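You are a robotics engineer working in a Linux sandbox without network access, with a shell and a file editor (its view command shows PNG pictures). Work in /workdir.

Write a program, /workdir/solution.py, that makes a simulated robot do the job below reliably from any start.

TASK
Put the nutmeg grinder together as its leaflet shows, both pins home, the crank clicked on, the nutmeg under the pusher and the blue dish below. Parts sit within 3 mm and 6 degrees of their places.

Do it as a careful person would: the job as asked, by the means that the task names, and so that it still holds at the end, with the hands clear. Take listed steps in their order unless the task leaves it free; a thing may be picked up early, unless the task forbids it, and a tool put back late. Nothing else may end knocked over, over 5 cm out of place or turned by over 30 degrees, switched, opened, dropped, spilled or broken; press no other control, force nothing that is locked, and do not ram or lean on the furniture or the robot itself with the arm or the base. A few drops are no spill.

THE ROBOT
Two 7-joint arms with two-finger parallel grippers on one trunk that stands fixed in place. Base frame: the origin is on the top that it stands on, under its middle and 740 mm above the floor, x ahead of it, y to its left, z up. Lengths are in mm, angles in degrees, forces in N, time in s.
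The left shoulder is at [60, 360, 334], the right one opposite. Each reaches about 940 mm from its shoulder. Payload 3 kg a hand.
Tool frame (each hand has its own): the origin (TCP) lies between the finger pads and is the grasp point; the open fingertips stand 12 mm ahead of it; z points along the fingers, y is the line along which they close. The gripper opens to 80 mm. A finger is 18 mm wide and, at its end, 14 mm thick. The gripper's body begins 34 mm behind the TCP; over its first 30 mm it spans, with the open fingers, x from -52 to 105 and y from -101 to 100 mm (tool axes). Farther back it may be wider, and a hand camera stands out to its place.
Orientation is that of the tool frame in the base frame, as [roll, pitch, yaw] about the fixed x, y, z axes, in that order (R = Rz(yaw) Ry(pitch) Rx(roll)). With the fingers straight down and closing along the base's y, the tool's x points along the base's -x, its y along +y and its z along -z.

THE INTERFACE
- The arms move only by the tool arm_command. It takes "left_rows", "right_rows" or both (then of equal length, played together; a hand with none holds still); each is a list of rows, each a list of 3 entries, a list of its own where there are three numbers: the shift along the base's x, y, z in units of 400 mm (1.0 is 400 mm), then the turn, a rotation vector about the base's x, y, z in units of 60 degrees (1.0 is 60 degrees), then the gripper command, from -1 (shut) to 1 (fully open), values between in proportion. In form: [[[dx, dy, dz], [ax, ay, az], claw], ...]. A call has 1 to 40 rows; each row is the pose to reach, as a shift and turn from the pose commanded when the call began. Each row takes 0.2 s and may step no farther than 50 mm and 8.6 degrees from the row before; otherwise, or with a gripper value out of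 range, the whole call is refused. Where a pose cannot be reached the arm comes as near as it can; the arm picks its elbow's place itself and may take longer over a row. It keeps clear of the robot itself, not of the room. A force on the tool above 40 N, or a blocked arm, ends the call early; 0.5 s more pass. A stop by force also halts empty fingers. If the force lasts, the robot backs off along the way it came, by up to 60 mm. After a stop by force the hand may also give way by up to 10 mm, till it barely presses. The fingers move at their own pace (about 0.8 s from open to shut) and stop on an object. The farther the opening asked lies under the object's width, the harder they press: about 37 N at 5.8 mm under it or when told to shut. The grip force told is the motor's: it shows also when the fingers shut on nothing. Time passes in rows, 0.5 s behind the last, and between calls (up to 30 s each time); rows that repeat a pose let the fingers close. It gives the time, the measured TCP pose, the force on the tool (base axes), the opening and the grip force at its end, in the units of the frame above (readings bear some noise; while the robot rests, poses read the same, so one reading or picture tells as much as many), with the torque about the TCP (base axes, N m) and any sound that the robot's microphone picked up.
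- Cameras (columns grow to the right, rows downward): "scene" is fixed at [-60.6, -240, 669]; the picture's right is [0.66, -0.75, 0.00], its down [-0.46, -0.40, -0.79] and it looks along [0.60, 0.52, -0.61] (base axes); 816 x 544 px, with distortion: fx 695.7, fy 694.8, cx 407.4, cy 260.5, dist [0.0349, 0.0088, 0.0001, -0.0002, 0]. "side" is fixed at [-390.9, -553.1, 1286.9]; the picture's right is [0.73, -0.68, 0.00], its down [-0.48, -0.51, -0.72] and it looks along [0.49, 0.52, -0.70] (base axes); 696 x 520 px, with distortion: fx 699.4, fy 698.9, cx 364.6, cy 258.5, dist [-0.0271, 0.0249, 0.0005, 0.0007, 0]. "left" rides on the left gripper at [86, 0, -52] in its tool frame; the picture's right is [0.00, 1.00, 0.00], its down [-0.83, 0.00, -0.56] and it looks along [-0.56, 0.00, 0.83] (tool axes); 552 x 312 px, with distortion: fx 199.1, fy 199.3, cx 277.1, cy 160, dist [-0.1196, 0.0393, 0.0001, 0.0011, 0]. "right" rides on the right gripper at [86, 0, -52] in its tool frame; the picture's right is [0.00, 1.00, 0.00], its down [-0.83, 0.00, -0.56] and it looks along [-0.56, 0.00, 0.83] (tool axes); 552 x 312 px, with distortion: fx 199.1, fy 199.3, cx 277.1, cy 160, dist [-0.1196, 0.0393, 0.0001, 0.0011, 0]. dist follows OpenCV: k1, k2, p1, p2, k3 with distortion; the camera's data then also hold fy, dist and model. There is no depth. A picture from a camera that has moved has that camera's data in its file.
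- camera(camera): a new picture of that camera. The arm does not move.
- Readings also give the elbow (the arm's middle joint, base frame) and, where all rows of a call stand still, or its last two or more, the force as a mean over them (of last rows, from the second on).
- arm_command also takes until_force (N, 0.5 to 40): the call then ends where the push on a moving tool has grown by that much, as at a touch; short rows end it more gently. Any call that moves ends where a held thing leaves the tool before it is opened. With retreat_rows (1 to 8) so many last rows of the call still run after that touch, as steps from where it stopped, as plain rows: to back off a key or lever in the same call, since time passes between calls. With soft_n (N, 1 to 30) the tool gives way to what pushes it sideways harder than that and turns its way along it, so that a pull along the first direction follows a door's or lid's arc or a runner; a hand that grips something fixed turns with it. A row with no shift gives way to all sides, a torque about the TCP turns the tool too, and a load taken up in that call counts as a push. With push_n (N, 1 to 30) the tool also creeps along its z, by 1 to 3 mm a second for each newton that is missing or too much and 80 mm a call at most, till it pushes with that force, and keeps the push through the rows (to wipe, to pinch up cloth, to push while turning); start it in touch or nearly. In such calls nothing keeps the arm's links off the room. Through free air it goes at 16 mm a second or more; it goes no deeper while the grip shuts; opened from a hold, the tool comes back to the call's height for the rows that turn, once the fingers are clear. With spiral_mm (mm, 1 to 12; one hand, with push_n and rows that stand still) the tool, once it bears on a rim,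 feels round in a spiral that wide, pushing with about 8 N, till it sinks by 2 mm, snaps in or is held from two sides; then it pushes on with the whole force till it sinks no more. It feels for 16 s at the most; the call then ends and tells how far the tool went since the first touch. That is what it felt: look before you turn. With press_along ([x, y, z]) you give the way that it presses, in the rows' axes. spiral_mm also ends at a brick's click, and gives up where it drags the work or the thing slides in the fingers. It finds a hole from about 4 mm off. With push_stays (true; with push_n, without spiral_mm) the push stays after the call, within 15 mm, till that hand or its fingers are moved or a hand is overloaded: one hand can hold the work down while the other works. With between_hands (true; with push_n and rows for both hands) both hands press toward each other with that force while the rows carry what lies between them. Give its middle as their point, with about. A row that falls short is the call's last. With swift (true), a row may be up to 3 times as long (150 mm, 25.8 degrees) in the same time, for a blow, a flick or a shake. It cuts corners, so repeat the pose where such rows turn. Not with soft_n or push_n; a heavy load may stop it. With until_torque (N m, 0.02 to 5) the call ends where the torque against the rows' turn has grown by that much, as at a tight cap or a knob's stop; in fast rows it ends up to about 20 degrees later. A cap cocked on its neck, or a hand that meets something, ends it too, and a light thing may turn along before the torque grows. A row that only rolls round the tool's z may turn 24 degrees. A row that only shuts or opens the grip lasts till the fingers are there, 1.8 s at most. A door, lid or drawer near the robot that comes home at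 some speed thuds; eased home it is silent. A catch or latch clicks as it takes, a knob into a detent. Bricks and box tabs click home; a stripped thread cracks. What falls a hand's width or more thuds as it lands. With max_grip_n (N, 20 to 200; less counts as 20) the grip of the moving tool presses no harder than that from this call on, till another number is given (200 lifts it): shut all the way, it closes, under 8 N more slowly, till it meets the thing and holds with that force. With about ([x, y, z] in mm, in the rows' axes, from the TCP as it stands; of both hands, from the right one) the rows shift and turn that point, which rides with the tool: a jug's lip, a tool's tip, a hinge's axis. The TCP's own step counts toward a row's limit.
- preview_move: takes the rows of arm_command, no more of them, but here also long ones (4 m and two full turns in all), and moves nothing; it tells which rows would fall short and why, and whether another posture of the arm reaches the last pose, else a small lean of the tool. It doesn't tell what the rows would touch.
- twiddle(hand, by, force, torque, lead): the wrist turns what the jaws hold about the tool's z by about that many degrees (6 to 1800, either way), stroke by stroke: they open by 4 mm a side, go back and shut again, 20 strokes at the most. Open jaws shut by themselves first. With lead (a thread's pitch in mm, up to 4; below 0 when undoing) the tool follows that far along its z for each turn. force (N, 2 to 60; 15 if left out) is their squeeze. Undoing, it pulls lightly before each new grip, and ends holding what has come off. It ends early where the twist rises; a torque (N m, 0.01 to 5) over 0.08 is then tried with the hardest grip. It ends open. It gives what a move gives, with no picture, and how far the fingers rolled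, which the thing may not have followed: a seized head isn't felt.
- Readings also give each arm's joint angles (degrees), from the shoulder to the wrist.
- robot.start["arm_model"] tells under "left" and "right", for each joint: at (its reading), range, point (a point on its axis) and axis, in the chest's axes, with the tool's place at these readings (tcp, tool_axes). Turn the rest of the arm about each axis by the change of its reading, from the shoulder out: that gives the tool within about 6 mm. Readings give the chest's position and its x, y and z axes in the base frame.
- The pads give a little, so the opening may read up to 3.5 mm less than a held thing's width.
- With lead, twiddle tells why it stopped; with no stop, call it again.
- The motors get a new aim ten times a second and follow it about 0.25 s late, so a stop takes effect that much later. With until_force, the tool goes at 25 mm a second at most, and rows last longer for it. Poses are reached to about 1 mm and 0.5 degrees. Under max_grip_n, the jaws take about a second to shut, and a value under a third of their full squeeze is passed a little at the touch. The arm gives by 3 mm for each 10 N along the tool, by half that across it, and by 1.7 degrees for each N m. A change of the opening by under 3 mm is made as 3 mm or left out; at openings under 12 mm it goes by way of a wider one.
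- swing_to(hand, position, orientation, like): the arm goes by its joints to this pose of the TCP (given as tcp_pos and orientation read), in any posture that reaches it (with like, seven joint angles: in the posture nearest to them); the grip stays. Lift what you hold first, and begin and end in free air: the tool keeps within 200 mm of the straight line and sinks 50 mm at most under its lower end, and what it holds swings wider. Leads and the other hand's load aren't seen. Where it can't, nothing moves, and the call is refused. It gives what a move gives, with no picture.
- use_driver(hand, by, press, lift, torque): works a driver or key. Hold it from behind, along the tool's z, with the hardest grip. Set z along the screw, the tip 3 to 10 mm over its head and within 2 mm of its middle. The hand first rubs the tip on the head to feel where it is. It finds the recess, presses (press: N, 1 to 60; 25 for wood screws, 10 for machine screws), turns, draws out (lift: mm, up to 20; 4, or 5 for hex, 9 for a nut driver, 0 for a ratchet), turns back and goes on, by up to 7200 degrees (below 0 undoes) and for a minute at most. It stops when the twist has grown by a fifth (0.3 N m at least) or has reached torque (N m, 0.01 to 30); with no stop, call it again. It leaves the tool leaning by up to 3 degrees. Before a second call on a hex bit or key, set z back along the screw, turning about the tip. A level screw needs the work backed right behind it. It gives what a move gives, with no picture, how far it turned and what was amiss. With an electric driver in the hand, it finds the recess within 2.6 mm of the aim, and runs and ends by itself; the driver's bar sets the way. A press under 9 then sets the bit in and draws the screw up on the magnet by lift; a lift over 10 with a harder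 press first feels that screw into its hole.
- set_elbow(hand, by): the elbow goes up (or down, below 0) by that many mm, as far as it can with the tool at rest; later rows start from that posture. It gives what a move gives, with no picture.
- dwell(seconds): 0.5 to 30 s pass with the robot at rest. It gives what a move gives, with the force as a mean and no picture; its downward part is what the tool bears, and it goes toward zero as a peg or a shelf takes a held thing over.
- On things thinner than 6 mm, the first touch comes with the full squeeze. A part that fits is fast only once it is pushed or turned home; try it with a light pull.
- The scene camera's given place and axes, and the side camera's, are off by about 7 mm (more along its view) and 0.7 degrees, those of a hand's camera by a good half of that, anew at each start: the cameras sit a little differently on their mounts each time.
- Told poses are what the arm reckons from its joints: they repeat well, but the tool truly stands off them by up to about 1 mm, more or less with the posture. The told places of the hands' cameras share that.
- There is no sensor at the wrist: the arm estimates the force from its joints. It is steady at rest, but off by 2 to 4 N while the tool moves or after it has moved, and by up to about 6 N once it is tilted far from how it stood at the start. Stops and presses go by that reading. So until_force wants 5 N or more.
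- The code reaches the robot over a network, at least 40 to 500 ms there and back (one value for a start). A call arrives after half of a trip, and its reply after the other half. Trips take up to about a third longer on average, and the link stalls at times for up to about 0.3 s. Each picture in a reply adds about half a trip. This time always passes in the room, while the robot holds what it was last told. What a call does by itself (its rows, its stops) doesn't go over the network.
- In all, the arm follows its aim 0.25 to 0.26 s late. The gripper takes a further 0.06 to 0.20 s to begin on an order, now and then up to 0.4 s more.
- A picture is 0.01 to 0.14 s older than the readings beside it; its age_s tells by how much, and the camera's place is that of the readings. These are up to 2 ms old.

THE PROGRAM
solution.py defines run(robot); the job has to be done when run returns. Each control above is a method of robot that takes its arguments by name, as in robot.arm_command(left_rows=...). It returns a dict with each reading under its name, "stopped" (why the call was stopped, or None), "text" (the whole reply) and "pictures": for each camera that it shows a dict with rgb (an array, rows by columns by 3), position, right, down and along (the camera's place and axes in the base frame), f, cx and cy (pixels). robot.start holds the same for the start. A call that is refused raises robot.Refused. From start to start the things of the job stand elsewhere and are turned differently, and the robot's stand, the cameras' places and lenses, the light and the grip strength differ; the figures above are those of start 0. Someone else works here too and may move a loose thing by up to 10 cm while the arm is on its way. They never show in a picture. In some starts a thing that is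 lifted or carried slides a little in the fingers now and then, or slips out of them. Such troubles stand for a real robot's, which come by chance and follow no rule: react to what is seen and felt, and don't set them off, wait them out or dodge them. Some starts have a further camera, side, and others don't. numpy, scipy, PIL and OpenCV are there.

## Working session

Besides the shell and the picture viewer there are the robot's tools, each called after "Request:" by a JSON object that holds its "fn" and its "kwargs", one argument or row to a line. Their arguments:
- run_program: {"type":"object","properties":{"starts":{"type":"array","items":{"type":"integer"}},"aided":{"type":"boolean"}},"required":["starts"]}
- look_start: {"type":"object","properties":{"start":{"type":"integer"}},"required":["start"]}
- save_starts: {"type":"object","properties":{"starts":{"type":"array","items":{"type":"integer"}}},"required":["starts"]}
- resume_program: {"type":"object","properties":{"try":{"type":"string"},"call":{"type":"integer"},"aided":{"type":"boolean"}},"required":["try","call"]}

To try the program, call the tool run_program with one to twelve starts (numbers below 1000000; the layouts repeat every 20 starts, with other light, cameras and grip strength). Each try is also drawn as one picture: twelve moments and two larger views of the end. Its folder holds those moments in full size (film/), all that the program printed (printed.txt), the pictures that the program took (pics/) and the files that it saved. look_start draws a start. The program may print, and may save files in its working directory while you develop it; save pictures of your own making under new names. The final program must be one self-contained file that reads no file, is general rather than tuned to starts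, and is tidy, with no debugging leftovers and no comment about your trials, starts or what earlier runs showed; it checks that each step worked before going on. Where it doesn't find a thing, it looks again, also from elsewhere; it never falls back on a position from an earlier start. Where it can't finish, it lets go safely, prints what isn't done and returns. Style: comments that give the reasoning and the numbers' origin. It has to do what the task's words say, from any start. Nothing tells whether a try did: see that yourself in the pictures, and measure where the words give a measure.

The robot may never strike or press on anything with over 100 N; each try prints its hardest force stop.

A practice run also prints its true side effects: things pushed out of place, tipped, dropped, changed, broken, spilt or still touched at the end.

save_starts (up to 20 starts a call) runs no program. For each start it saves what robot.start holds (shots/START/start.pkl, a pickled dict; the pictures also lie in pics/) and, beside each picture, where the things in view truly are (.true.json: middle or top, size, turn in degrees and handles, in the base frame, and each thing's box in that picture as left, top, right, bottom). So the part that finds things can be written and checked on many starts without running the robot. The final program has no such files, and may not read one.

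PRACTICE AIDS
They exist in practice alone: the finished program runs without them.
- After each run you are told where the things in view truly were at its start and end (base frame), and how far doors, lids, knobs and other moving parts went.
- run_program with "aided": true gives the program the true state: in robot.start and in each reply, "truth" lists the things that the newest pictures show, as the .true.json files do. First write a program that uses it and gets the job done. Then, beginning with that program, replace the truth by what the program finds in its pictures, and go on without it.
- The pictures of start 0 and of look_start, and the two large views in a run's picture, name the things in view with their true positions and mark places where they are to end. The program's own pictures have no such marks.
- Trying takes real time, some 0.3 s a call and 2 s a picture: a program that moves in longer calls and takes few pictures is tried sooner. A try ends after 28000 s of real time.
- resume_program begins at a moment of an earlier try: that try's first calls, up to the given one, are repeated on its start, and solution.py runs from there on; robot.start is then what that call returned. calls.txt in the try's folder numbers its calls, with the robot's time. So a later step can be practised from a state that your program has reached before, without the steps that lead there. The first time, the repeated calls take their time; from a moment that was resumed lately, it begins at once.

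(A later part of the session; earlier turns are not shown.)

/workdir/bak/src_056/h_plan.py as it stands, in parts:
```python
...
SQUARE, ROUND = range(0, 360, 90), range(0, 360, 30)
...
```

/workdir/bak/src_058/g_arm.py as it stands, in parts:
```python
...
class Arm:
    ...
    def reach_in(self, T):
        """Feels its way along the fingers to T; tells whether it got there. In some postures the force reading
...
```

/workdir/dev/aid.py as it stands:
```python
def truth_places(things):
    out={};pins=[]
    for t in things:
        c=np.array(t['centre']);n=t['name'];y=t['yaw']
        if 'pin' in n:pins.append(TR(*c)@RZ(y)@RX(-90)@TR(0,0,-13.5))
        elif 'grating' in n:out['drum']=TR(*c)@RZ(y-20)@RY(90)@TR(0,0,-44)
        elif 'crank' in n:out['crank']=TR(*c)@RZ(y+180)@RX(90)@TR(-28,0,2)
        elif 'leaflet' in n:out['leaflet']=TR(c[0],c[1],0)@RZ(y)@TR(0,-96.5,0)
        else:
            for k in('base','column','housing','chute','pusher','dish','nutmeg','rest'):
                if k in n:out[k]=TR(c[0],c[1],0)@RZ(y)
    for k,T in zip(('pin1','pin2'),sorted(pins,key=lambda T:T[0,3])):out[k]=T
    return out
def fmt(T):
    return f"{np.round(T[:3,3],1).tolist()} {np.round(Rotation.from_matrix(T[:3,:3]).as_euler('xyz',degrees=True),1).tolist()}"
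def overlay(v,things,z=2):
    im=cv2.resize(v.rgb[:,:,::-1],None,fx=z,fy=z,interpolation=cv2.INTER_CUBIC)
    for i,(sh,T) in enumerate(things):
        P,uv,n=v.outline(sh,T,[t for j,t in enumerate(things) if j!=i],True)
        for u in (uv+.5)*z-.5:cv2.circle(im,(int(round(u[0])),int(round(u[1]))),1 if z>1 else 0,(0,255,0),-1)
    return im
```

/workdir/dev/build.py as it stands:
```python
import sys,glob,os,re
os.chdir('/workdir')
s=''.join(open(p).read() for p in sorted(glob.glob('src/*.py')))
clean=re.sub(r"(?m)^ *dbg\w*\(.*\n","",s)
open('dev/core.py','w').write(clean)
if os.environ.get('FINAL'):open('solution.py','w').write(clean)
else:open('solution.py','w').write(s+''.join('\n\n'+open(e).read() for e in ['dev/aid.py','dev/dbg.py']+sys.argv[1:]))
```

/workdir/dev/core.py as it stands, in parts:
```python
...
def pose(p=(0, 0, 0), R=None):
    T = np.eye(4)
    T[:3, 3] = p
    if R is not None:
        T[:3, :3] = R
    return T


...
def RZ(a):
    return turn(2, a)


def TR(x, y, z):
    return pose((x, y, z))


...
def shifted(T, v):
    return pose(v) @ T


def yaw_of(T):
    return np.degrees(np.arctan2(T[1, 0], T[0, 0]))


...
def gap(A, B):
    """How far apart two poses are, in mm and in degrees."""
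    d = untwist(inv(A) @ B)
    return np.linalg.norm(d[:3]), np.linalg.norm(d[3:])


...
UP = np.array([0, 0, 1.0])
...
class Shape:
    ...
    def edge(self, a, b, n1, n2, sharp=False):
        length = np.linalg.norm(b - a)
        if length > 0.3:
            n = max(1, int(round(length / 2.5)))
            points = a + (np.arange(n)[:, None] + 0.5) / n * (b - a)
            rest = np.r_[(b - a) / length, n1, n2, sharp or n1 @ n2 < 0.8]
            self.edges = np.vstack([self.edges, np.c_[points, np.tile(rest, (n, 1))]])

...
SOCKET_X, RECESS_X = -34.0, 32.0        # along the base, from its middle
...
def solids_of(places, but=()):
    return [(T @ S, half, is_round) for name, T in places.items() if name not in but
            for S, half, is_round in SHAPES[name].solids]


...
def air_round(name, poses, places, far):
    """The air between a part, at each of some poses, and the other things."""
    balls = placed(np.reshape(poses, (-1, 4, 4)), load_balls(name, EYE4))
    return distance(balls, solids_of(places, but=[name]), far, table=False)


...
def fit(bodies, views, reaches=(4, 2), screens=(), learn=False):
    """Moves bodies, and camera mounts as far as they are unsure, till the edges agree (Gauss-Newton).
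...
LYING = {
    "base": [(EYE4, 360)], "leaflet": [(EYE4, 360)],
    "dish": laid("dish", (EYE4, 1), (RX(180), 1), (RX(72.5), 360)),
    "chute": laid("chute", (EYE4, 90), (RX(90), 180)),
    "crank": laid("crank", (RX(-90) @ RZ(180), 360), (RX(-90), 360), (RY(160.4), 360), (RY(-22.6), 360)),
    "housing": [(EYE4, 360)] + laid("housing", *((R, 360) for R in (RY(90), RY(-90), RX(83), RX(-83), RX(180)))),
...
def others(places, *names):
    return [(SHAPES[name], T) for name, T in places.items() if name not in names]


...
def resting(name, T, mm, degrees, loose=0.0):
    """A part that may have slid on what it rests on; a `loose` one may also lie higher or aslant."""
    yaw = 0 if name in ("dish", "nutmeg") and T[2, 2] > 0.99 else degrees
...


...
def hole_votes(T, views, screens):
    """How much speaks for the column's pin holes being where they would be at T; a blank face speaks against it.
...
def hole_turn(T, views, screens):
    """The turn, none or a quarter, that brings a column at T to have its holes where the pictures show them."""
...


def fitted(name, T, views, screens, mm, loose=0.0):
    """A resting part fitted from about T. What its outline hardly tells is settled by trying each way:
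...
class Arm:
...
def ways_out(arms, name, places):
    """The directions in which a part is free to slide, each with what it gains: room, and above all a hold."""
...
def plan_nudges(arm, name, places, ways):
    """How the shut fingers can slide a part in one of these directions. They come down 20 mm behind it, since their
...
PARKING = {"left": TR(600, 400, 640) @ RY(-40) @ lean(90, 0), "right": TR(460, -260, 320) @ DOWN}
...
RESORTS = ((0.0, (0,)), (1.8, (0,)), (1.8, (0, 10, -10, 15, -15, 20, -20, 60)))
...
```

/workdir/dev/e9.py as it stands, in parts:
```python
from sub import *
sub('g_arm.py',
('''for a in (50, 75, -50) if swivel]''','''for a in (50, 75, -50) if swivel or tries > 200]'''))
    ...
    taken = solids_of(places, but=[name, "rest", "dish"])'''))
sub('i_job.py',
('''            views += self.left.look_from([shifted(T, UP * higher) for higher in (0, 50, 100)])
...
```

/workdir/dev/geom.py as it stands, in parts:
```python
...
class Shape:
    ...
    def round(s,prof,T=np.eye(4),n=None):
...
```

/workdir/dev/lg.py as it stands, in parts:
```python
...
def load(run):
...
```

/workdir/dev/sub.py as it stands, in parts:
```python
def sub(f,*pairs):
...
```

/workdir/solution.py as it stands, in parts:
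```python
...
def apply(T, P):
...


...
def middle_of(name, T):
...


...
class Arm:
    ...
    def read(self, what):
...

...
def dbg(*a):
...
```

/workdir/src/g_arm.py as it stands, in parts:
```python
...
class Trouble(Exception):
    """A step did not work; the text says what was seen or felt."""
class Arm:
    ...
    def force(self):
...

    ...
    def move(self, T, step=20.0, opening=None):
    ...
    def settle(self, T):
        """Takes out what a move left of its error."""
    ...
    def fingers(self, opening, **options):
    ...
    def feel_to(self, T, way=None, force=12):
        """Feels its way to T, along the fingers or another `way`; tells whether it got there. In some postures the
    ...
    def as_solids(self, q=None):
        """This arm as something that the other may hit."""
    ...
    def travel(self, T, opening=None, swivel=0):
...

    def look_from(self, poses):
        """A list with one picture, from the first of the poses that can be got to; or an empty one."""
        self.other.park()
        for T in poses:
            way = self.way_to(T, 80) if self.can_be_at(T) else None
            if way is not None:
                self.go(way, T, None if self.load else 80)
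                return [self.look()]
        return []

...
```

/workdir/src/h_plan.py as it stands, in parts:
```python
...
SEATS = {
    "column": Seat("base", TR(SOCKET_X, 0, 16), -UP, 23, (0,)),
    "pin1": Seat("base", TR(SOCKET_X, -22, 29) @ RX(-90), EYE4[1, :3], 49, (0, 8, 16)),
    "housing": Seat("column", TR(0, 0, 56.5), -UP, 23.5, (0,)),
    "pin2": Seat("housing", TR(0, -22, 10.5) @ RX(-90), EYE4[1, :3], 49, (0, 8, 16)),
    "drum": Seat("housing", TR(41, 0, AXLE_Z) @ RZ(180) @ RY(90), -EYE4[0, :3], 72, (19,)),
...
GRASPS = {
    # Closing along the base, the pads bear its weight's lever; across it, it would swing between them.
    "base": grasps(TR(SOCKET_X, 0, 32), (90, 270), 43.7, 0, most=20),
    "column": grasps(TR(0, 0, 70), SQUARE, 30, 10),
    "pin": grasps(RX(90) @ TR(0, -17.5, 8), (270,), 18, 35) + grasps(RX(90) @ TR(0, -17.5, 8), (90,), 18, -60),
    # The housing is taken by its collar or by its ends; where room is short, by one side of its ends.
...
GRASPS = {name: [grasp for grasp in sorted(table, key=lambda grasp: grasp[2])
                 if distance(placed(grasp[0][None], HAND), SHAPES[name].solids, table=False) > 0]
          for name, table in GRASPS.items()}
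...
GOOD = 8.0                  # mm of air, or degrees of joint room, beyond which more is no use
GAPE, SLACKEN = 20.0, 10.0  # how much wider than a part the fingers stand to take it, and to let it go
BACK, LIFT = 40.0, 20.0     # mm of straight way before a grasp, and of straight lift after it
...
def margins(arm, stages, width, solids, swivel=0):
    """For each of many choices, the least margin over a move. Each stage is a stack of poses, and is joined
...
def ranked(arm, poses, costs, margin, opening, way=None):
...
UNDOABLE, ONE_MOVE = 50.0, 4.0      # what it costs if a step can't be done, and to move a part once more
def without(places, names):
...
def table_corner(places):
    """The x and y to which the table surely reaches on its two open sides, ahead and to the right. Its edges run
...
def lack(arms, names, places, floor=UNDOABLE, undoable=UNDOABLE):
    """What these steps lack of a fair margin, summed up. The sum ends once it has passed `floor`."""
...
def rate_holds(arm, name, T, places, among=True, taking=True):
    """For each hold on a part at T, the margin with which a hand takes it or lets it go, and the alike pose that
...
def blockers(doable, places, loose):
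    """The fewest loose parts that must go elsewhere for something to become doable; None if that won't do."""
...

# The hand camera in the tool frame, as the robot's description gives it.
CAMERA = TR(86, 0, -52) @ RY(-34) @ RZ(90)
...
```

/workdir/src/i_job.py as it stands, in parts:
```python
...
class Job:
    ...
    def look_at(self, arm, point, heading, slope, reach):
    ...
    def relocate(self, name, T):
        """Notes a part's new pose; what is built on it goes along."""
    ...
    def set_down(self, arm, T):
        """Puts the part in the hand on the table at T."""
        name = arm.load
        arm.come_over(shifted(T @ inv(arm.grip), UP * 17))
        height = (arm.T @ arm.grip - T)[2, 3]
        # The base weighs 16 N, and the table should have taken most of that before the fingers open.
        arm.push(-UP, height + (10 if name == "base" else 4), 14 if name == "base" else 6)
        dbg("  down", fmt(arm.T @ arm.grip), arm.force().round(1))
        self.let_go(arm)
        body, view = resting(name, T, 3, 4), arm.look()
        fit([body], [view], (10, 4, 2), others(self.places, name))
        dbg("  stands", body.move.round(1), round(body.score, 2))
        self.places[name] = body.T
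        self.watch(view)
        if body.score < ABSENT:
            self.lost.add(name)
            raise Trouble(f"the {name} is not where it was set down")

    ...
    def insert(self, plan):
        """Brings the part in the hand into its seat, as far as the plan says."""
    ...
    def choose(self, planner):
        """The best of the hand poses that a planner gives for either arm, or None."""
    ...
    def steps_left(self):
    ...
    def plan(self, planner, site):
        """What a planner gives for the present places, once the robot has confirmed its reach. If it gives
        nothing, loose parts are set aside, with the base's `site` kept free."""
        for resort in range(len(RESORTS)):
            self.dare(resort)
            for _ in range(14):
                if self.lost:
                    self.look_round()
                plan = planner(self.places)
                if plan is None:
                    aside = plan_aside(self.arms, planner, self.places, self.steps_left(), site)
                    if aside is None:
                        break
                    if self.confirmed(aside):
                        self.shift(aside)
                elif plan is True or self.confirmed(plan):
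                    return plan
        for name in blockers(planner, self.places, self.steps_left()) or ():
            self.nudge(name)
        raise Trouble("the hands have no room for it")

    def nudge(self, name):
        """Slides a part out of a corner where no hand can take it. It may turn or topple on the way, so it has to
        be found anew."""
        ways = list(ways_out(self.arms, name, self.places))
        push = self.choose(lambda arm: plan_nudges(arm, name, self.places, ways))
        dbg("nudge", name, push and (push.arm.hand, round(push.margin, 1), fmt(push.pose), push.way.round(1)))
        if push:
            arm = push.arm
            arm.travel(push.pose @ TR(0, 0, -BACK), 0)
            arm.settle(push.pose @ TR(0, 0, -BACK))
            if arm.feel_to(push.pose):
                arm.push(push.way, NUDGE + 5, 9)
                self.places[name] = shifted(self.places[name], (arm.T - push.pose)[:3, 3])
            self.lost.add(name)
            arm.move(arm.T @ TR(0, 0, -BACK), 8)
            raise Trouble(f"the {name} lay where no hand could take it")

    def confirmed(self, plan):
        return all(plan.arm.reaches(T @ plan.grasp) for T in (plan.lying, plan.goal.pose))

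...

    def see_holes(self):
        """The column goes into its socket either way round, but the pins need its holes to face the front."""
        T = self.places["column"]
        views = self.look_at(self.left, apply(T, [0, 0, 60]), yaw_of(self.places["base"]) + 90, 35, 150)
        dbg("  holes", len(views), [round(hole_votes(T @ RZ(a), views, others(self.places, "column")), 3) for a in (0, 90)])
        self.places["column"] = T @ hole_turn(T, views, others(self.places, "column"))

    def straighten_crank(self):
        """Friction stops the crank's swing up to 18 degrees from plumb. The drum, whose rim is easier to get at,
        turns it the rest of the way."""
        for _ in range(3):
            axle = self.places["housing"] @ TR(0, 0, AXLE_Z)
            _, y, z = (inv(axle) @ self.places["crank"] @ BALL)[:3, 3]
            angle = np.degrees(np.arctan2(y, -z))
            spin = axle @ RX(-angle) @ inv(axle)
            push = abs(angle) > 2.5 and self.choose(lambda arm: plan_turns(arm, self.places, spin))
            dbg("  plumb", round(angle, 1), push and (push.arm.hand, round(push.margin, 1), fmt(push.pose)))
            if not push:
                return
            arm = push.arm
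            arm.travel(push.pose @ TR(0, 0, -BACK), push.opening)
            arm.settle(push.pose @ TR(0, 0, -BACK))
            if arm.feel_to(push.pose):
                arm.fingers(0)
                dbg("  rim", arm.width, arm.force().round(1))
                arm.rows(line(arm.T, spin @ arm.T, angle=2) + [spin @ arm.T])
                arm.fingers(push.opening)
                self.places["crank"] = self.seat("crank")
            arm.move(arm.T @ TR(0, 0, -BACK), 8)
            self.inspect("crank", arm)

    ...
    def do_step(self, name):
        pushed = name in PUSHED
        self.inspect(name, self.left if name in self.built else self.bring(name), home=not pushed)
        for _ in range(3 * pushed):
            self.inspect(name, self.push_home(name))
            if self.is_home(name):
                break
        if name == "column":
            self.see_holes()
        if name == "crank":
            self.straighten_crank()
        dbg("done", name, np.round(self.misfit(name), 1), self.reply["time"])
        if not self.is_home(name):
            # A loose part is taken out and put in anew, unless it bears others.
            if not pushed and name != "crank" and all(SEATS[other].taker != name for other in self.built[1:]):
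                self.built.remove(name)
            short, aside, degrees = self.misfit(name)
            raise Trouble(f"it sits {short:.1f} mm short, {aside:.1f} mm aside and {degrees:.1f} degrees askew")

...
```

```bash
cd /workdir; sed -n '/^take chute/,/^TROUBLE/p' runs/068_start67/dbg.txt | head -20 | cut -c1-220; for s in 66 67 75; do grep -n -i "40 N\|limit" runs/068_start$s/calls.txt | head -3 | cut -c1-250; done; sed -n 60,80p runs/068_start67/calls.txt | cut -c1-200; sed -n '/^take base/,/^take col/p' runs/068_start75/dbg.txt | cut -c1-200; sed -n 54,64p runs/068_start75/calls.txt | cut -c1-200
```

```text
take chute left 3.8 0 [406.4, 263.5, 39.9] [-180.0, 10.0, -4.9] -> [496.4, 264.0, 39.9] [180.0, 10.0, -0.0]
  [look 11 call 60 t 138]
  before [-0.4  0.3  0.   0.  -0.  -0.1] 0.67 172
  grip 35.3 [-0.8 -1.  -0.5] [  21.8   13.8   -5.1  155.7    9.3   20.3 -177.3]
  [look 12 call 68 t 146]
  load chute [-0.  -0.1 -0.6 -0.   0.2  0.1] 0.61 140 35.3
  [look 13 call 70 t 148]
  stayed 0.92 128 
  load chute [ 0.1 -0.1 -0.6 -0.1  0.2  0.1] 0.61 140 35.3
  down [495.9, 263.6, 16.3] [0.1, 0.3, 90.2] [-1.7 -0.2  1.6]
  [look 14 call 76 t 158]
  stands [ 1.3 -0.1  0.  -0.   0.  -0.4] 0.21
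MISSED chute 161 0.26
TROUBLE making room the chute is not where it was set down 76
60 137.7 s camera
61 138.8 s arm_command
62 139.8 s arm_command
63 142.4 s arm_command
64 143.3 s arm_command
65 144.3 s arm_command
66 145.7 s arm_command
67 146.5 s arm_command
68 146.6 s camera
69 148.0 s arm_command
70 148.1 s camera
71 150.6 s arm_command
72 154.3 s arm_command
73 155.7 s arm_command
74 156.5 s arm_command
75 158.1 s arm_command
76 158.2 s camera
77 159.9 s arm_command
78 162.6 s arm_command
79 165.2 s arm_command
80 166.8 s arm_command
take base left 7.9 0 [410.7, 349.0, 32.0] [-180.0, -20.0, 91.7] -> [371.0, 350.0, 32.0] [-180.0, -20.0, 90.0]
  [look 11 call 54 t 131]
  before [ 0.4 -0.8  0.   0.   0.   0.1] 0.6 372
   stop: arm_command stopped in row 1 (left hand): the force on the tool passed its limit at 40 N (the readings are from after the stop); the commanded pose is now the measured one
  grip 43.9 [-1.1  1.3 -0.6] [  2.8  15.2  -1.  154.8 -60.9  22.4 -27.2]
  [look 12 call 62 t 141]
  load base [-0.  -0.  -0.3  0.1  0.  -0.1] 0.56 381 43.9
  [look 13 call 64 t 143]
  stayed 0.96 357 
  load base [-0.  -0.1 -0.   0.2 -0.  -0.1] 0.54 373 43.9
  down [404.6, 349.2, 0.3] [0.1, -0.1, 0.0] [ -1.6  -1.5 -16.1]
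  [look 14 call 70 t 154]
  stands [-0.4 -1.  -0.  -0.   0.   0.1] 0.58
take column left 4.3 0 [283.3, 419.8, 70.0] [-180.0, -30.0, -146.2] -> [370.6, 348.9, 86.0] [-180.0, -30.0, -179.9]
54 130.9 s camera
55 132.0 s arm_command
56 133.0 s arm_command
57 135.6 s arm_command
58 136.6 s arm_command
59 137.6 s arm_command
60 139.5 s arm_command
61 140.7 s arm_command
62 140.8 s camera
63 142.7 s arm_command
64 142.8 s camera
```

```bash
cd /workdir; grep -h "^take crank" runs/068_*/dbg.txt | cut -c1-160; cd dev; export OMP_NUM_THREADS=1 OPENBLAS_NUM_THREADS=1; cat > t83.py <<'E'
from lg import *
import os
# where were parts when they slipped, and where were they found (in the base's frame)
for d in sorted(glob.glob('/workdir/runs/0[4-6]*_start*')):
    if not os.path.exists(d+'/states.pkl') or not os.path.exists(d+'/dbg.txt'):continue
    if 'DROP' in open(d+'/solution.py').read() or 'def resumed' in open(d+'/solution.py').read():continue
    t=open(d+'/dbg.txt').read().split('\n')
    idx=[i for i,l in enumerate(t) if l.startswith('TROUBLE') and 'slipped' in l]
    if not idx:continue
    S=pickle.load(open(d+'/states.pkl','rb'))
    for i in idx:
        c=int(t[i].split()[-1]);name=t[i].split(' the ')[1].split()[0]
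        if c+1 not in S:continue
        P=S[c+1]['job']['places'];B=inv(P['base'])
        f=next((l for l in t[i:] if l.startswith('refound '+name)),'')
        fp=apply(B,[[float(x) for x in f.split('[')[1].split(']')[0].split(',')]])[0].round() if f else None
        print(os.path.basename(d),t[i][8:20],name,'at',apply(B,[middle_of(name,P[name])])[0].round(),'found',fp,'FAIL' if 'Not finished' in open(d+'/printed.txt').read() else '')
E
python3 t83.py 2>&1 | tail -60
```

```text
take crank right 8.0 0 [237.4, 255.7, 17.5] [-180.0, -6.0, -0.7] -> [366.7, 403.9, 147.1] [-159.6, -5.7, -0.4]
take crank right 8.0 0 [319.1, 179.0, 17.4] [-180.0, -12.0, -11.6] -> [322.8, 382.6, 147.2] [-160.2, -10.7, -4.7]
take crank right 8.0 0 [233.0, 188.5, 17.5] [-180.0, -0.0, -175.8] -> [339.4, 443.2, 146.9] [160.4, -0.4, 170.2]
take crank left 1.9 0 [264.2, 319.7, 20.9] [180.0, -30.0, -147.0] -> [364.6, 361.9, 20.9] [180.0, -30.0, -90.0]
take crank right 7.9 0 [229.9, 117.3, 17.5] [180.0, 6.0, -176.4] -> [332.0, 351.9, 128.0] [179.9, 6.2, -176.6]
take crank right 7.1 0 [275.2, 228.7, 17.3] [-180.0, -18.0, 16.5] -> [353.1, 444.3, 162.5] [-138.9, -14.0, -21.2]
take crank right 8.0 0 [248.5, 110.6, 17.5] [180.0, -0.0, -172.6] -> [303.9, 331.9, 147.4] [160.1, -0.3, 155.2]
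take crank right 8.0 0 [276.2, 290.8, 17.5] [-180.0, -6.0, -35.3] -> [349.6, 434.2, 147.7] [-160.3, -5.1, -3.1]
take crank right 4.9 0 [221.1, 201.3, 17.5] [-180.0, -6.0, 173.8] -> [290.9, 373.5, 174.3] [119.8, -2.8, -173.5]
take crank right 5.0 0 [221.4, 201.4, 17.5] [-180.0, -6.0, 173.4] -> [290.6, 373.7, 174.3] [119.8, -2.8, -173.4]
take crank right 8.0 0 [192.5, 175.6, 17.4] [180.0, 12.0, -155.2] -> [354.9, 409.1, 148.4] [159.6, 10.2, 175.0]
take crank right 6.1 0 [224.7, 248.9, 17.5] [180.0, -6.0, 173.1] -> [308.5, 400.1, 146.7] [160.2, -5.7, -177.8]
take crank right 6.0 0 [250.7, 203.3, 17.5] [180.0, -6.0, 179.6] -> [296.3, 379.4, 163.7] [140.0, -5.2, -176.0]
take crank right 6.1 0 [251.6, 203.2, 17.5] [180.0, -6.0, 179.2] -> [296.0, 378.9, 163.7] [140.0, -5.2, -175.8]
040_start7 making room  chute at [ 65. -61.  73.] found [ 41. -88.   0.] 
041_start2 crank the cr crank at [-118. -164.  116.] found [-115. -197.  116.] FAIL
041_start7 housing the  housing at [-35.  -2. 167.] found [-100.  -43.   29.] FAIL
046_start7 crank the cr crank at [-130.  -98.   77.] found [-154. -176.   13.] 
046_start7 crank the cr crank at [-156. -145.   37.] found [-149. -177.   14.] 
051_start5 dish the dis dish at [ 158. -115.   32.] found [ 159. -115.   -0.] 
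062_start42 making room  base at [-7.  0. 12.] found [ -4.   5. -23.] 
063_start54 crank the cr crank at [-187. -171.  107.] found [-188. -199.   14.] 
063_start57 making room  base at [-7. -0. 12.] found [ -7.   4. -67.] 
063_start57 making room  base at [-7. -0. 12.] found [-35. -83. -70.] 
068_start67 crank the cr crank at [-121.   10.  137.] found [-52.  85.  19.] FAIL
068_start68 making room  housing at [ 127. -106.  229.] found [ 233. -187.   29.] FAIL
```

```bash
cd /workdir; sed -n 252,304p src/h_plan.py; cat src/d_space.py; cat dev/res.py; cat dev/t56.py | head -70
```

```text
    solids = solids_of(places, but=["drum"]) + arm.other.as_solids(arm.other.parked)
    stages = [S @ back for S in (T, spin @ T) for back in (EYE4, TR(0, 0, -BACK))]
    return ranked(arm, T, costs, margins(arm, stages, 50.5 + GAPE, solids), 50.5 + GAPE)


def best_of(plans):
    return max(filter(None, plans), key=lambda plan: plan.worth, default=None)


def backstop(arm, passed, pushes):
    """Of the pushes on the drum, the best beside the arm that holds the crank and passes these postures."""
    postures = arm.other.chain.solve([push.pose for push in pushes])[0]
    solids = [solid for q in passed for solid in arm.as_solids(q)]
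    air = arm.other.clearance(postures, ON_RIM, solids, far=GOOD) + arm.daring
    return best_of(push._replace(worth=push.worth - max(push.margin - a, 0), margin=min(push.margin, a))
                   for push, a in zip(pushes, air) if a > 0)


def built_up_to(name, places):
    """The places as they will be when it is this part's turn."""
    places = dict(places)
    for earlier, seat in list(SEATS.items())[:list(SEATS).index(name)]:
        places[earlier] = places[seat.taker] @ (HANGING if earlier == "crank" else seat.pose)
    return places


def with_push(plan, push):
    """A plan is only as good as the push that goes with it."""
    lost = push and max(plan.margin - push.margin, 0)
    return push and plan._replace(worth=plan.worth - lost, margin=plan.margin - lost)


def plan_step(arms, name, places, enough=np.inf):
    """The best plan for one of the leaflet's steps, or None. The first arm, which stands in front of the
    work, is preferred."""
    best, goals = None, goals_for(name, places)
    for arm, cost in zip(arms, (0, 3)):
        pushes = plan_pushes(arm.other, "drum", places, 0) if name == "crank" else None
        for some in [goals] if pushes is None else [[goal] for goal in goals if pushes]:
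            if best and (best.worth >= GOOD - cost - some[0].cost or best.margin >= enough):
                break
            plan = plan_move(arm, name, places, some, enough)
            if plan and pushes:
                T = plan.goal.pose @ plan.grasp
                plan = with_push(plan, backstop(arm, arm.chain.solve([T, shifted(T, entry(plan.goal))])[0], pushes))
            best = best_of([best, plan and plan._replace(worth=plan.worth - cost)])
    if best and name in PUSHED:
        pushes = [push for arm in arms for push in plan_pushes(arm, name, places, best.goal.short + 2)]
        return with_push(best, best_of(pushes))
    return best


LOOSE = ("column", "housing", "crank", "chute", "nutmeg", "pusher", "dish")     # these stand on the bare table


# ---------------------------------------------------------------------------
# Clearance: the moving arm is a set of balls, what it may hit a set of blocks and cylinders
# ---------------------------------------------------------------------------


def skin(low, high, step, margin):
    """Balls of radius `margin` all over a block's surface."""
    axes = [np.linspace(a, b, int(np.ceil(abs(b - a) / step)) + 1) for a, b in zip(low, high)]
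    P = np.stack(np.meshgrid(*axes), -1).reshape(-1, 3)
    P = P[(np.isclose(P, low) | np.isclose(P, high)).any(1)]
    return np.c_[P, np.full(len(P), margin)]


def rod(a, b, radius, n):
    return np.c_[np.linspace(a, b, n), np.full(n, radius)]


def placed(T, balls):
    """Balls as they lie at each pose of a stack."""
    out = np.empty(T.shape[:-2] + balls.T.shape, np.float32)
    out[..., :3, :], out[..., 3, :] = T[..., :3, :3] @ balls.T[:3] + T[..., :3, 3:], balls.T[3]
    return np.swapaxes(out, -1, -2)


# The gripper's body narrows toward the fingers; the camera stands out on its +x side and a plug on its
# -x side. Each keeps 4 mm of air.
HAND = np.vstack([skin((-22, -101, -60), (22, 101, -34), 13, 4), rod((0, -78, -78), (0, 78, -78), 37, 9),
                  skin((-52, -16, -100), (-30, 16, -44), 14, 4),
                  skin((64, -21, -72), (105, 21, -34), 14, 4), rod((30, 0, -95), (70, 0, -65), 16, 4),
                  rod((0, 0, -120), (0, 0, -150), 52, 2), rod((30, 30, -135), (-30, 30, -135), 50, 3),
                  rod((30, -30, -135), (-30, -30, -135), 50, 3)])
WRIST_LINK = np.vstack([rod((-WRIST, 0, 50), (-WRIST, 0, -35), 58, 3), rod((-WRIST, 0, 0), (0, 0, 0), 62, 3)])
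FOREARM = np.vstack([rod((0, 0, -270), (0, 0, 0), 68, 6), rod((0, -65, -90), (0, -65, 0), 55, 3),
                     rod((0, 65, -90), (0, 65, 0), 55, 3)])
ELBOW = np.vstack([rod((0, -50, 0), (0, 50, 0), 72, 3), rod((-CRANKED, 0, -150), (-CRANKED, 0, -60), 70, 2)])
SHOULDER = np.vstack([rod((0, -55, 0), (0, 55, 0), 68, 3), rod((0, 0, 60), (0, 0, 110), 68, 2)])


@lru_cache(maxsize=200)
def finger_balls(width):
    """Fingers are 18 mm wide and 14 mm thick at the tip, and thicker toward the body."""
    half = np.vstack([skin((-9, width / 2, -8), (9, width / 2 + 14, 12), 7, 1),
                      skin((-10, width / 2 + 4, -34), (10, width / 2 + 24, -18), 10, 1.5)])
    return np.vstack([half, half * [1, -1, 1, 1]])


def load_balls(name, T):
    """A carried part, T being its pose in the tool frame."""
    return np.vstack([placed(T @ S, skin(-half, half, 14, 1)) for S, half, _ in SHAPES[name].solids])


def solids_of(places, but=()):
    return [(T @ S, half, is_round) for name, T in places.items() if name not in but
            for S, half, is_round in SHAPES[name].solids]


def distance(balls, solids, far=40.0, table=True):
    """The least distance (`far` at most) from each set of balls in a stack to the solids and the table."""
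    balls = np.ascontiguousarray(np.swapaxes(balls, 1, 2))
    P, radius = balls[:, :3], balls[:, 3:]
    low, high = (P - radius).min(2), (P + radius).max(2)
    least = np.minimum(low[:, 2], far) if table else np.full(len(balls), float(far))
    if solids:
        T, half = (np.array([solid[k] for solid in solids], np.float32) for k in (0, 1))
        extent = (np.abs(T[:, :3, :3]) @ half[..., None])[..., 0] + far
        near = ((low[:, None] < T[:, :3, 3] + extent) & (high[:, None] > T[:, :3, 3] - extent)).all(2)
        for k in np.nonzero(near.any(0))[0]:
            i = near[:, k]
            x, y, z = np.abs(T[k, :3, :3].T @ (P[i] - T[k, :3, 3:])).swapaxes(0, 1)
            if solids[k][2]:
                x, y = np.sqrt(x * x + y * y), 0 * y
            x, y, z = x - half[k, 0], y - half[k, 1], z - half[k, 2]
            inside = np.minimum(np.maximum(np.maximum(x, y), z), 0)
            outside = np.sqrt(np.maximum(x, 0) ** 2 + np.maximum(y, 0) ** 2 + np.maximum(z, 0) ** 2)
            least[i] = np.minimum(least[i], (outside + inside - radius[i, 0]).min(1))
    return least.astype(float)


def air_round(name, poses, places, far):
    """The air between a part, at each of some poses, and the other things."""
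    balls = placed(np.reshape(poses, (-1, 4, 4)), load_balls(name, EYE4))
    return distance(balls, solids_of(places, but=[name]), far, table=False)
# python3 dev/res.py RUN_START CALL  -> dev/state.py with resumed(robot)
import sys,pickle,glob,os,numpy as np
r,s=sys.argv[1].split('_');n=int(sys.argv[2]);d=f'/workdir/runs/{int(r):03d}_start{s}'
st=pickle.load(open(f'/workdir/shots/{int(s)%20}/start.pkl','rb'))
if os.path.exists(d+'/states.pkl'):
    S=pickle.load(open(d+'/states.pkl','rb'));x=S.get(n+1,S[n])
    for a,b in zip(x['arms'],S[n]['arms']):a['opening']=b['opening']
    x['job']['calls']=n
else:
    L=[l for l in pickle.load(open(d+'/log.pkl','rb')) if int(l[0].split()[0])<=n];tag,pic,tool,w,places,ld,grip,fix=L[-1]
    W=np.diag(1/np.array([.2,.2,.3,.06,.06,.06])**2);fx=sorted({tuple(l[7]) for l in L[12:]},key=lambda f:f!=tuple(fix));hand=sys.argv[3]
    arms=[dict(mount=dict(fix=np.array(f),kept=np.array(f),weight=W)) for f in fx];arms[0].update(load=ld,grip=grip,taken=grip,held_width=w,opening=0.)
    x=dict(job=dict(places=places,calls=n),arms=arms if hand=='left' else arms[::-1])
x['model']=st['arm_model']
open('/workdir/dev/state.py','w').write(f"""STATE=pickle.loads(bytes.fromhex('{pickle.dumps(x).hex()}'))
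def resumed(robot):
    robot.start.setdefault('arm_model',STATE['model']);robot.start.setdefault('chest position',[0,0,334])
    j=Job(robot);vars(j).update(STATE['job'])
    for a,b in zip(j.arms,STATE['arms']):
        b=dict(b);vars(a.mount).update(b.pop('mount'));vars(a).update(b)
    return j
""")
from ds import *
for s in list(runs())[int(sys.argv[1])::int(sys.argv[2])]:
    m=Mount();V=survey(s,m);Tr=truth(s);P={};t=time.time();sc={}
    for names,slack in((("base","dish","chute"),3.5),(LYING,1.5)):
        S=Slices(V,*TABLE,slack)
        for n in names:
            b=[] if n in P else candidates(n,S,P,first_pose(n))
            if b:sc[n]=b[0].score
            if b and b[0].score>(SURE if n in SEATS else LIKELY):P[n]=b[0].T
        if P:calibrate(P,m,V,(6,3))
    o=[]
    for n in LYING:
        if n not in P:o.append(f'MISS {n} {sc.get(n,0):.2f}')
        else:
            d=min(np.linalg.norm(middle_of(n,P[n])-middle_of(n,Tr[k])) for k in Tr if kind(k)==kind(n))
            if d>4:o.append(f'OFF {n} {d:.0f} {sc[n]:.2f}')
    print(s,*o,f'{time.time()-t:.0f}s',flush=True)
```

```bash
cd /workdir; sed -n 212,256p src/h_plan.py; cat dev/e.py; sed -n 1,30p src/a_geom.py
```

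```text
Push = namedtuple("Push", "worth margin arm pose opening way")
# The fingers' opening to push on the drum's rim. They may catch in its bore and would then drag the drum out
# again, so they open farther before they leave.
ON_RIM, OFF_RIM = 36.0, 46.0


def ranked(arm, poses, costs, margin, opening, way=None):
    return [Push(margin[k] - costs[k], margin[k], arm, poses[k], opening, way)
            for k in np.argsort(costs - margin) if margin[k] > 0]


def plan_pushes(arm, name, places, short):
    """All ways for a hand to push a pin or the drum home with the fingertips' leading edge, best first.

    On the drum's rim (radius 20 to 25 mm) the fingers stand apart, and the hand may roll about the drum.
    A pin is pushed 2 mm over its axis, with shut fingers or, where the housing is in the camera's way, with one
    finger of the open hand."""
    seat, pushes = SEATS[name], []
    frame = (places[seat.taker] @ pose(seat.pose[:3, 3]) @ RZ(np.degrees(np.arctan2(seat.way[1], seat.way[0])))
             @ (EYE4 if name == "drum" else TR(-22, 0, 2)))
    solids = solids_of(places, but=[name]) + arm.other.as_solids(arm.other.parked)
    for opening, asides, cost in [(ON_RIM, (0,), 0)] if name == "drum" else [(0, (0,), 0), (80, (47, -47), 6)]:
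        choices = [(frame @ RX(roll) @ lean(heading, side * tilt) @ TR(-9 * side, aside, -12),
                    cost + abs(roll) / 60 + abs(tilt - 40) / 20)
                   for roll in (range(-90, 91, 15) if name == "drum" else (0,)) for aside in asides
                   for heading, side in ((180, 1), (0, -1)) for tilt in range(8, 76, 3 if any(asides) else 6)]
        T, costs = (np.array(column) for column in zip(*choices))
        stages = [T, pose(-frame[:3, 0] * (short + 25)) @ T]
        pushes = pushes or ranked(arm, T, costs, margins(arm, stages, opening, solids), opening)
    return pushes


def plan_turns(arm, places, spin):
    """All ways for a hand to take the drum's rim (50.5 mm across) and turn it by the motion `spin`, best first."""
    middle = places["housing"] @ TR(43, 0, AXLE_Z)
    choices = [(middle @ RX(roll) @ lean(heading, side * tilt), abs(roll) / 60 + abs(tilt - 35) / 20)
               for roll in range(-60, 61, 10) for heading, side in ((0, 1), (180, -1)) for tilt in range(15, 66, 5)]
    T, costs = (np.array(column) for column in zip(*choices))
    solids = solids_of(places, but=["drum"]) + arm.other.as_solids(arm.other.parked)
    stages = [S @ back for S in (T, spin @ T) for back in (EYE4, TR(0, 0, -BACK))]
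    return ranked(arm, T, costs, margins(arm, stages, 50.5 + GAPE, solids), 50.5 + GAPE)


def tell(j,tag):
    r=j.robot.camera(camera="scene")
    a=j.left
    print(tag,j.reply["time"],fmt(a.T),a.width,a.read("gripper_force"),a.force().round(1),[(t["name"][:7],t["centre"],t.get("tilt"),t.get("yaw")) for t in r["truth"] if "grating" in t["name"] or "housing" in t["name"]])
def run(robot):
    j=resumed(robot)
    a=j.left;way=j.way_in("drum")
    j.call("arm_command", **a.step(-way * 4));tell(j,"1")
    j.call("arm_command", **a.step(-way * 5));tell(j,"2")
    r=j.robot.camera(camera="left");cv2.imwrite("x_0.png",r["pictures"]["left"]["rgb"][:,:,::-1])
    for w in (35,40,46,60):
        a.fingers(w);tell(j,w)
    a.move(shifted(a.T,-way*45),4);tell(j,"end")
"""Assembles the nutmeg grinder as its leaflet shows.

The hands' cameras find the parts by fitting models of their edges. Each step is planned with models of the
arms and of all that stands on the table, lined up by a picture that shows both the part and its seat, felt
home, and looked at afterwards. A step that fails is tried again, once all things have been looked at anew.
"""
from collections import namedtuple
from contextlib import suppress
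from functools import lru_cache
from itertools import islice

import cv2
import numpy as np
from numpy.linalg import inv
from scipy.spatial.transform import Rotation

# ---------------------------------------------------------------------------
# Poses: 4x4 matrices, in mm and degrees
# ---------------------------------------------------------------------------


def unit(v):
    v = np.asarray(v, float)
    return v / (np.linalg.norm(v, axis=-1, keepdims=True) + 1e-12)


def pose(p=(0, 0, 0), R=None):
    T = np.eye(4)
    T[:3, 3] = p
    if R is not None:
```

```bash
cd /workdir; export OMP_NUM_THREADS=1 OPENBLAS_NUM_THREADS=1; python3 - <<'E'
import sys,re
sys.path.insert(0,'/workdir/dev')
from sub import *
sub('h_plan.py',("""# The hand camera in the tool frame""",'''def better_sites(arms, built, stuck, places):
    """Shifts of the grinder as it stands that let a hand take the parts that are stuck, and still leave room for
    the steps to come; each with what it costs."""
    steps, (far, near) = [name for name in SEATS if name not in built], table_corner(places)
    for shift in (way * length for length in (30, 60, 90) for way in RZ(np.arange(0, 360, 30))[:, :3, 0]):
        passed = [shifted(places["base"], shift * part) for part in (0, 0.3, 0.6, 1)]
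        air, (x, y, _) = air_round("base", passed, without(places, built), 20), passed[-1][:3, 3]
        if air[1:].min() > min(air[0], 0) - 1 and air[-1] > 5 and x < far - 60 and y > near + 60:
            there = {name: shifted(T, shift * (name in built)) for name, T in places.items()}
            margin = min((max(rate_holds(arm, name, there[name], there)[0].max() for arm in arms) for name in stuck),
                         default=GOOD)
            lacking = lack(arms, steps, without(there, steps)) if margin > 0 else UNDOABLE
            if lacking < UNDOABLE:
                yield shift, lacking - margin + np.linalg.norm(shift) / 30


def plan_drags(arm, handle, built, places, sites):
    """How a hand can shift the grinder to one of the sites, holding it by the part `handle`."""
    other, pushes = arm.other.as_solids(arm.other.parked), []
    for width in {width for _, width, _ in GRASPS[handle]}:
        T, costs = map(np.array, zip(*((places[handle] @ G, cost) for G, w, cost in GRASPS[handle] if w == width)))
        take = margins(arm, [T, T @ TR(0, 0, -BACK)], width + GAPE, solids_of(places, but=[handle]) + other)
        for shift, cost in sites:
            stages = [T, pose(shift) @ T, pose(shift) @ T @ TR(0, 0, -BACK)]
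            put = margins(arm, stages, width + GAPE, solids_of(places, but=built) + other)
            pushes += ranked(arm, T, costs + cost, np.minimum(take, put), width + GAPE, shift)
    return pushes


# The hand camera in the tool frame'''))
sub('i_job.py',("""        for name in blockers(planner, self.places, self.steps_left()) or ():
            self.nudge(name)
""","""        stuck = blockers(planner, self.places, self.steps_left()) or ()
        for name in stuck:
            self.nudge(name)
        self.drag_grinder(stuck)
"""),("""    def confirmed(self, plan):
""",'''    def drag_grinder(self, stuck):
        """Moves the grinder away from parts that lie too close to it, holding it by its topmost part if that is
        pinned. Lifted by 9 mm, of which the arm's give takes 4, it trails only the base's far edge."""
        if self.built[-1] in ("column", "housing"):
            return
        handle = next(name for name in ("housing", "column", "base") if name in self.built)
        sites = list(better_sites(self.arms, self.built, stuck, self.places))
        push = self.choose(lambda arm: plan_drags(arm, handle, self.built, self.places, sites))
        dbg("drag", handle, len(sites), push and (push.arm.hand, round(push.margin, 1), fmt(push.pose), push.way.round(1)))
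        if push:
            arm = push.arm
            if arm.reach_in(push):
                arm.fingers(0)
                for shift in (UP * 9, UP * 9 + push.way, push.way):
                    arm.move(shifted(push.pose, shift), 3)
                    dbg("  dragged", fmt(arm.T), arm.width, arm.force().round(1))
                arm.fingers(push.opening)
                self.relocate("base", shifted(self.places["base"], push.way))
            self.lost.update(["base", *stuck])
            arm.move(arm.T @ TR(0, 0, -BACK), 8)
            raise Trouble("the grinder stood in the way")

    def confirmed(self, plan):
'''),("""            arm.travel(push.pose @ TR(0, 0, -BACK), 0)
            arm.settle(push.pose @ TR(0, 0, -BACK))
            if arm.feel_to(push.pose):
""","""            if arm.reach_in(push):
"""),("""            arm.travel(push.pose @ TR(0, 0, -BACK), push.opening)
            arm.settle(push.pose @ TR(0, 0, -BACK))
            if arm.feel_to(push.pose):
""","""            if arm.reach_in(push):
"""),("""        height = (arm.T @ arm.grip - T)[2, 3]
        # The base weighs 16 N, and the table should have taken most of that before the fingers open.
        arm.push(-UP, height + (10 if name == "base" else 4), 14 if name == "base" else 6)
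""","""        # The base weighs 16 N, and the table should have taken most of that before the fingers open. As in
        # feel_to, a stop well above the table counts only when it comes twice.
        height, (beyond, force) = np.inf, (10, 14) if name == "base" else (4, 6)
        while 3 < (arm.T @ arm.grip - T)[2, 3] < height - 1.5:
            height = (arm.T @ arm.grip - T)[2, 3]
            arm.push(-UP, height + beyond, force)
"""),('''    def see_holes(self):
        """The column goes into its socket either way round, but the pins need its holes to face the front."""
        T = self.places["column"]
        views = self.look_at(self.left, apply(T, [0, 0, 60]), yaw_of(self.places["base"]) + 90, 35, 150)
        dbg("  holes", len(views), [round(hole_votes(T @ RZ(a), views, others(self.places, "column")), 3) for a in (0, 90)])
        self.places["column"] = T @ hole_turn(T, views, others(self.places, "column"))
''','''    def see_facing(self, name):
        """Column and housing sit in their seats any way round, but the pins need the holes to face the front, and
        the drum needs the housing's mouth over the recess. So these are looked at squarely before a pin goes in."""
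        T, heading = self.places[name], yaw_of(self.places["base"]) + (90 if name == "column" else 150)
        views = self.look_at(self.left, apply(T, [0, 0, 55]), heading, 35, 160)
        dbg_facing(self, name, views)
        seen = fitted(name, T, views, others(self.places, name), 1).T if views else T
        if gap(seen, T)[1] > 45:
            self.places[name] = seen
'''),("""        if name == "column":
            self.see_holes()
""","""        if name in ("column", "housing"):
            self.see_facing(name)
"""))
sub('g_arm.py',("""    def look_from(self, poses):
""",'''    def reach_in(self, push):
        """Brings the fingers to a planned pose, feeling the last of the way; tells whether they got there."""
        self.travel(push.pose @ TR(0, 0, -BACK), push.opening)
        self.settle(push.pose @ TR(0, 0, -BACK))
        return self.feel_to(push.pose)

    def look_from(self, poses):
'''))
open('dev/dbg.py','a').write('''def dbg_facing(j,name,views):
    T=j.places[name];sc=others(j.places,name);o=[]
    for a in (0,90) if name=='column' else SQUARE:
        b=resting(name,T@RZ(a),1,8);fit([b],views,(2,),sc);o.append(round(float(hole_votes(b.T,views,sc) if name=='column' else b.score),3))
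    dbg('  facing',name,len(views),o)
''')
E
python3 dev/build.py; python3 dev/lint.py; cat dev/t9.py | head -60
```

```text
unused def run
undefined set()
2555 lines; >120: 0 >130: 0
from t5 import *
import time,types
def world(s):
    P=truth_places([t for t in pickle.load(open(C[s][0]+'/truth.pkl','rb')) if t['centre'][0]>100]);P['housing']=P['housing']@TR(2,0,0)
    st=pickle.load(open(f'/workdir/shots/{s}/start.pkl','rb'));job=types.SimpleNamespace(robot=types.SimpleNamespace(start=st),reply=st,places=P)
    L,R=Arm(job,'left',PARKING['left']),Arm(job,'right',PARKING['right']);L.other,R.other=R,L
    return P,L,R
def desc(p):
    if not p:return 'NONE'
    T=p.goal.pose@p.grasp;t=np.degrees(np.arccos(-T[2,2].clip(-1,1)))
    return "R"*(p.arm.hand=="right")+f"{p.margin:.0f}/t{t:.0f}"+(f"/s{p.goal.short}" if p.goal.cost and p.goal.short else'')
def sim(s,P,L,R):
    t=time.time();A=(L,R);S=plan_site(A,P);o=[f'{s} {time.time()-t:.0f}s base {P["base"][:2,3].round()} {yaw_of(P["base"]):.0f}']
    def fix(doable,site,tag):
        for r in RESORTS:
            for a in A:a.daring,a.swivels=r
            if fix1(doable,site,tag):return True
    def fix1(doable,site,tag):
        for _ in range(5):
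            if doable(P):return True
            t=time.time();p=plan_aside(A,doable,P,list(SEATS),site);o.append(f'[{tag}: {p and p.name} {desc(p)} {p and p.goal.pose[:2,3].round()} {time.time()-t:.0f}s]')
            if not p:return False
            P[p.name]=p.goal.pose
    if S is not None and fix(lambda P:plan_shift(A,'base',S,P),S,'base'):
        o.append(f'-> {S[:2,3].round()} {yaw_of(S):.0f} {desc(plan_shift(A,"base",S,P))}');P['base']=S
    for n in SEATS:fix(lambda P:lack(A,[n],P)<UNDOABLE,P['base'],n)
    for n in SEATS:
        st=built_up_to(n,P)
        for k,r in enumerate(RESORTS):
            for a in A:a.daring,a.swivels=r
            p=plan_step(A,n,st)
            if p:break
        o.append(n[:4]+' '+desc(p)+'!'*k)
    print(' '.join(o),flush=True)
if __name__=='__main__':
  for s in map(int,sys.argv[1:]):sim(s,*world(s))
```

```bash
cd /workdir/dev; export OMP_NUM_THREADS=1 OPENBLAS_NUM_THREADS=1; cat > t84.py <<'E'
from core import *
import pickle,glob,types,time,sys,collections
def arms_of(s):
    st=pickle.load(open(f'/workdir/shots/{s%20}/start.pkl','rb'));job=types.SimpleNamespace(robot=types.SimpleNamespace(start=st),reply=st,places={})
    L,R=Arm(job,'left',PARKING['left']),Arm(job,'right',PARKING['right']);L.other,R.other=R,L
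    return L,R
def dare(A,r):
    for a in A:a.daring,a.swivels=RESORTS[r]
def outcome(A,name,P,built):
    for r in range(3):
        dare(A,r)
        if max(rate_holds(a,name,P[name],P)[0].max() for a in A)>0:return 'take'
    steps=[n for n in SEATS if n not in built]
    Q=without(P,[n for n in steps if n!=name])
    if max(rate_holds(a,name,P[name],Q)[0].max() for a in A)>0:return 'take2'
    ways=list(ways_out(A,name,P));dare(A,1)
    nud=any(plan_nudges(a,name,P,ways) for a in A)
    if built[-1] in('column','housing'):return 'nudge' if nud else 'NONE-unpinned'
    dare(A,2)
    h=next(n for n in('housing','column','base') if n in built)
    sites=list(better_sites(A,built,[name],P));dare(A,1)
    dr=any(plan_drags(a,h,built,P,sites) for a in A)
    return ('nudge+' if nud else '')+('drag' if dr else 'none' if nud else f'NONE({len(sites)})')
if __name__=='__main__':
  dice=np.random.default_rng(int(sys.argv[1]));N=collections.Counter();t0=time.time()
  runs=sorted(glob.glob('/workdir/runs/06[23]_*'))
  while time.time()-t0<float(sys.argv[2]):
    d=runs[dice.integers(len(runs))];s=int(d.split('start')[1]);S=pickle.load(open(d+'/states.pkl','rb'));A=arms_of(s)
    for name in dice.choice(list(SEATS),3):
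        k=list(SEATS).index(name)+1
        st=[x for x in S.values() if len(x['job']['built'])==k][-1]['job'];P=dict(st['places']);built=st['built']
        for _ in range(200):
            ly,_=LYING[name][dice.integers(len(LYING[name]))]
            p=dice.normal(size=2)*70
            T=P['base']@TR(SOCKET_X+p[0]-50*(name=='crank'),p[1],0)@RZ(dice.uniform(0,360))@ly
            if air_round(name,T,P,5)[0]>0 and np.linalg.norm(T[:2,3]-[60,360])>120:break
        P[name]=T;t=time.time();o=outcome(A,name,P,built);N[o]+=1
        if o[:4]!='take':print(s,name,apply(inv(P['base']),middle_of(name,T)).round(),o,f'{time.time()-t:.0f}s',flush=True)
  print(N)
E
python3 t84.py 0 420 > /tmp/a.txt & python3 t84.py 1 420 > /tmp/b.txt; wait; cat /tmp/a.txt /tmp/b.txt
```

```text
58 pin2 [-107.   19.   46.] NONE-unpinned 7s
59 dish [24. 84. 23.] NONE(10) 7s
60 pusher [-125.   17.   14.] NONE(1) 7s
60 chute [-128.   64.   18.] drag 13s
60 nutmeg [-114.  -11.   11.] drag 8s
60 nutmeg [42. 90. 11.] drag 6s
59 dish [-116.  -50.   11.] nudge+none 7s
59 pin1 [-0. 85.  9.] NONE-unpinned 1s
62 dish [-109.   98.   23.] NONE(0) 9s
62 chute [-76.  96.  18.] NONE(0) 10s
58 dish [-59.  88.  23.] NONE(0) 7s
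50 crank [-144.  -43.   15.] nudge+drag 10s
52 nutmeg [-46. -67.  11.] drag 11s
62 dish [-119.   21.   23.] drag 11s
57 pin2 [-100.   56.   46.] NONE-unpinned 4s
57 dish [-89.  63.  23.] NONE(0) 8s
59 chute [-46.  86.  18.] NONE(0) 10s
50 nutmeg [-170.   22.   11.] drag 8s
63 nutmeg [-110.   12.   11.] drag 7s
57 dish [-154.    9.   11.] nudge+drag 9s
49 dish [-112.  -27.   23.] nudge+drag 14s
52 nutmeg [-66.  92.  11.] drag 9s
51 pin2 [-76.  62.   9.] NONE-unpinned 1s
53 drum [-179.   99.   24.] NONE(0) 7s
53 chute [-118.    3.   21.] drag 32s
48 pin2 [-39.  72.  46.] NONE-unpinned 3s
54 drum [-111.  -36.   24.] nudge+drag 11s
53 pin2 [-17. 107.  46.] NONE-unpinned 3s
51 chute [-132.   23.   21.] drag 20s
55 column [-164.   66.   15.] NONE(0) 9s
55 chute [-196.   76.   21.] NONE(0) 26s
55 dish [-125.    8.   12.] drag 66s
42 chute [-103.  -20.   21.] drag 25s
53 pin2 [-55.  73.  46.] NONE-unpinned 3s
53 nutmeg [-125.  -10.   11.] drag 13s
Counter({'take': 142, 'drag': 13, 'NONE(0)': 8, 'NONE-unpinned': 7, 'nudge+drag': 4, 'take2': 3, 'NONE(10)': 1, 'NONE(1)': 1, 'nudge+none': 1})
52 nutmeg [-89. -18.  11.] drag 11s
52 dish [-53.  91.  12.] drag 33s
60 pusher [-132.   54.   14.] NONE(2) 9s
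52 pin1 [134. -67.   9.] nudge 3s
48 dish [11. 92. 11.] drag 4s
47 dish [-175.   29.   11.] NONE(0) 6s
47 nutmeg [-98. -27.  11.] drag 9s
44 pusher [-191.   35.   14.] NONE(0) 19s
56 pin2 [-108.  -27.    9.] nudge 5s
49 pin2 [-94.  37.   9.] NONE-unpinned 3s
59 dish [-139.   67.   11.] NONE(11) 8s
59 pusher [-92.   5.  14.] NONE(9) 11s
59 dish [-145.  -60.   11.] nudge+none 11s
56 pusher [-134.    1.   47.] drag 41s
56 pusher [-58. -96.  14.] nudge+drag 16s
49 pin1 [-62. -71.   9.] nudge 2s
49 pusher [-7. 93. 14.] drag 5s
41 dish [-105. -126.   23.] nudge+drag 15s
55 chute [-100.   -5.   21.] drag 23s
55 column [ 8. 91. 15.] nudge+none 3s
51 pin2 [-30.  86.  46.] NONE-unpinned 3s
51 pin2 [-92.  29.  46.] NONE-unpinned 4s
57 pin2 [-65.  71.  46.] NONE-unpinned 2s
59 nutmeg [-114.   45.   11.] drag 11s
47 pin2 [120.  65.   9.] nudge 2s
47 pin2 [-27.  67.  46.] NONE-unpinned 1s
62 drum [-161.   76.   24.] NONE(0) 9s
62 crank [-161.   46.   14.] drag 27s
52 pin2 [ 46. 107.   9.] nudge 2s
55 pin1 [-157.   75.    9.] NONE-unpinned 4s
48 chute [-105.   25.   18.] drag 13s
55 pusher [-103.   32.   47.] drag 29s
53 dish [-94.  85.  12.] drag 38s
49 nutmeg [-108.   60.   11.] drag 10s
54 nutmeg [-130.   44.   11.] drag 13s
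54 dish [-121.  -79.   11.] nudge+drag 9s
Counter({'take': 90, 'drag': 14, 'NONE-unpinned': 6, 'nudge': 5, 'NONE(0)': 3, 'nudge+drag': 3, 'take2': 3, 'nudge+none': 2, 'NONE(2)': 1, 'NONE(11)': 1, 'NONE(9)': 1})
```

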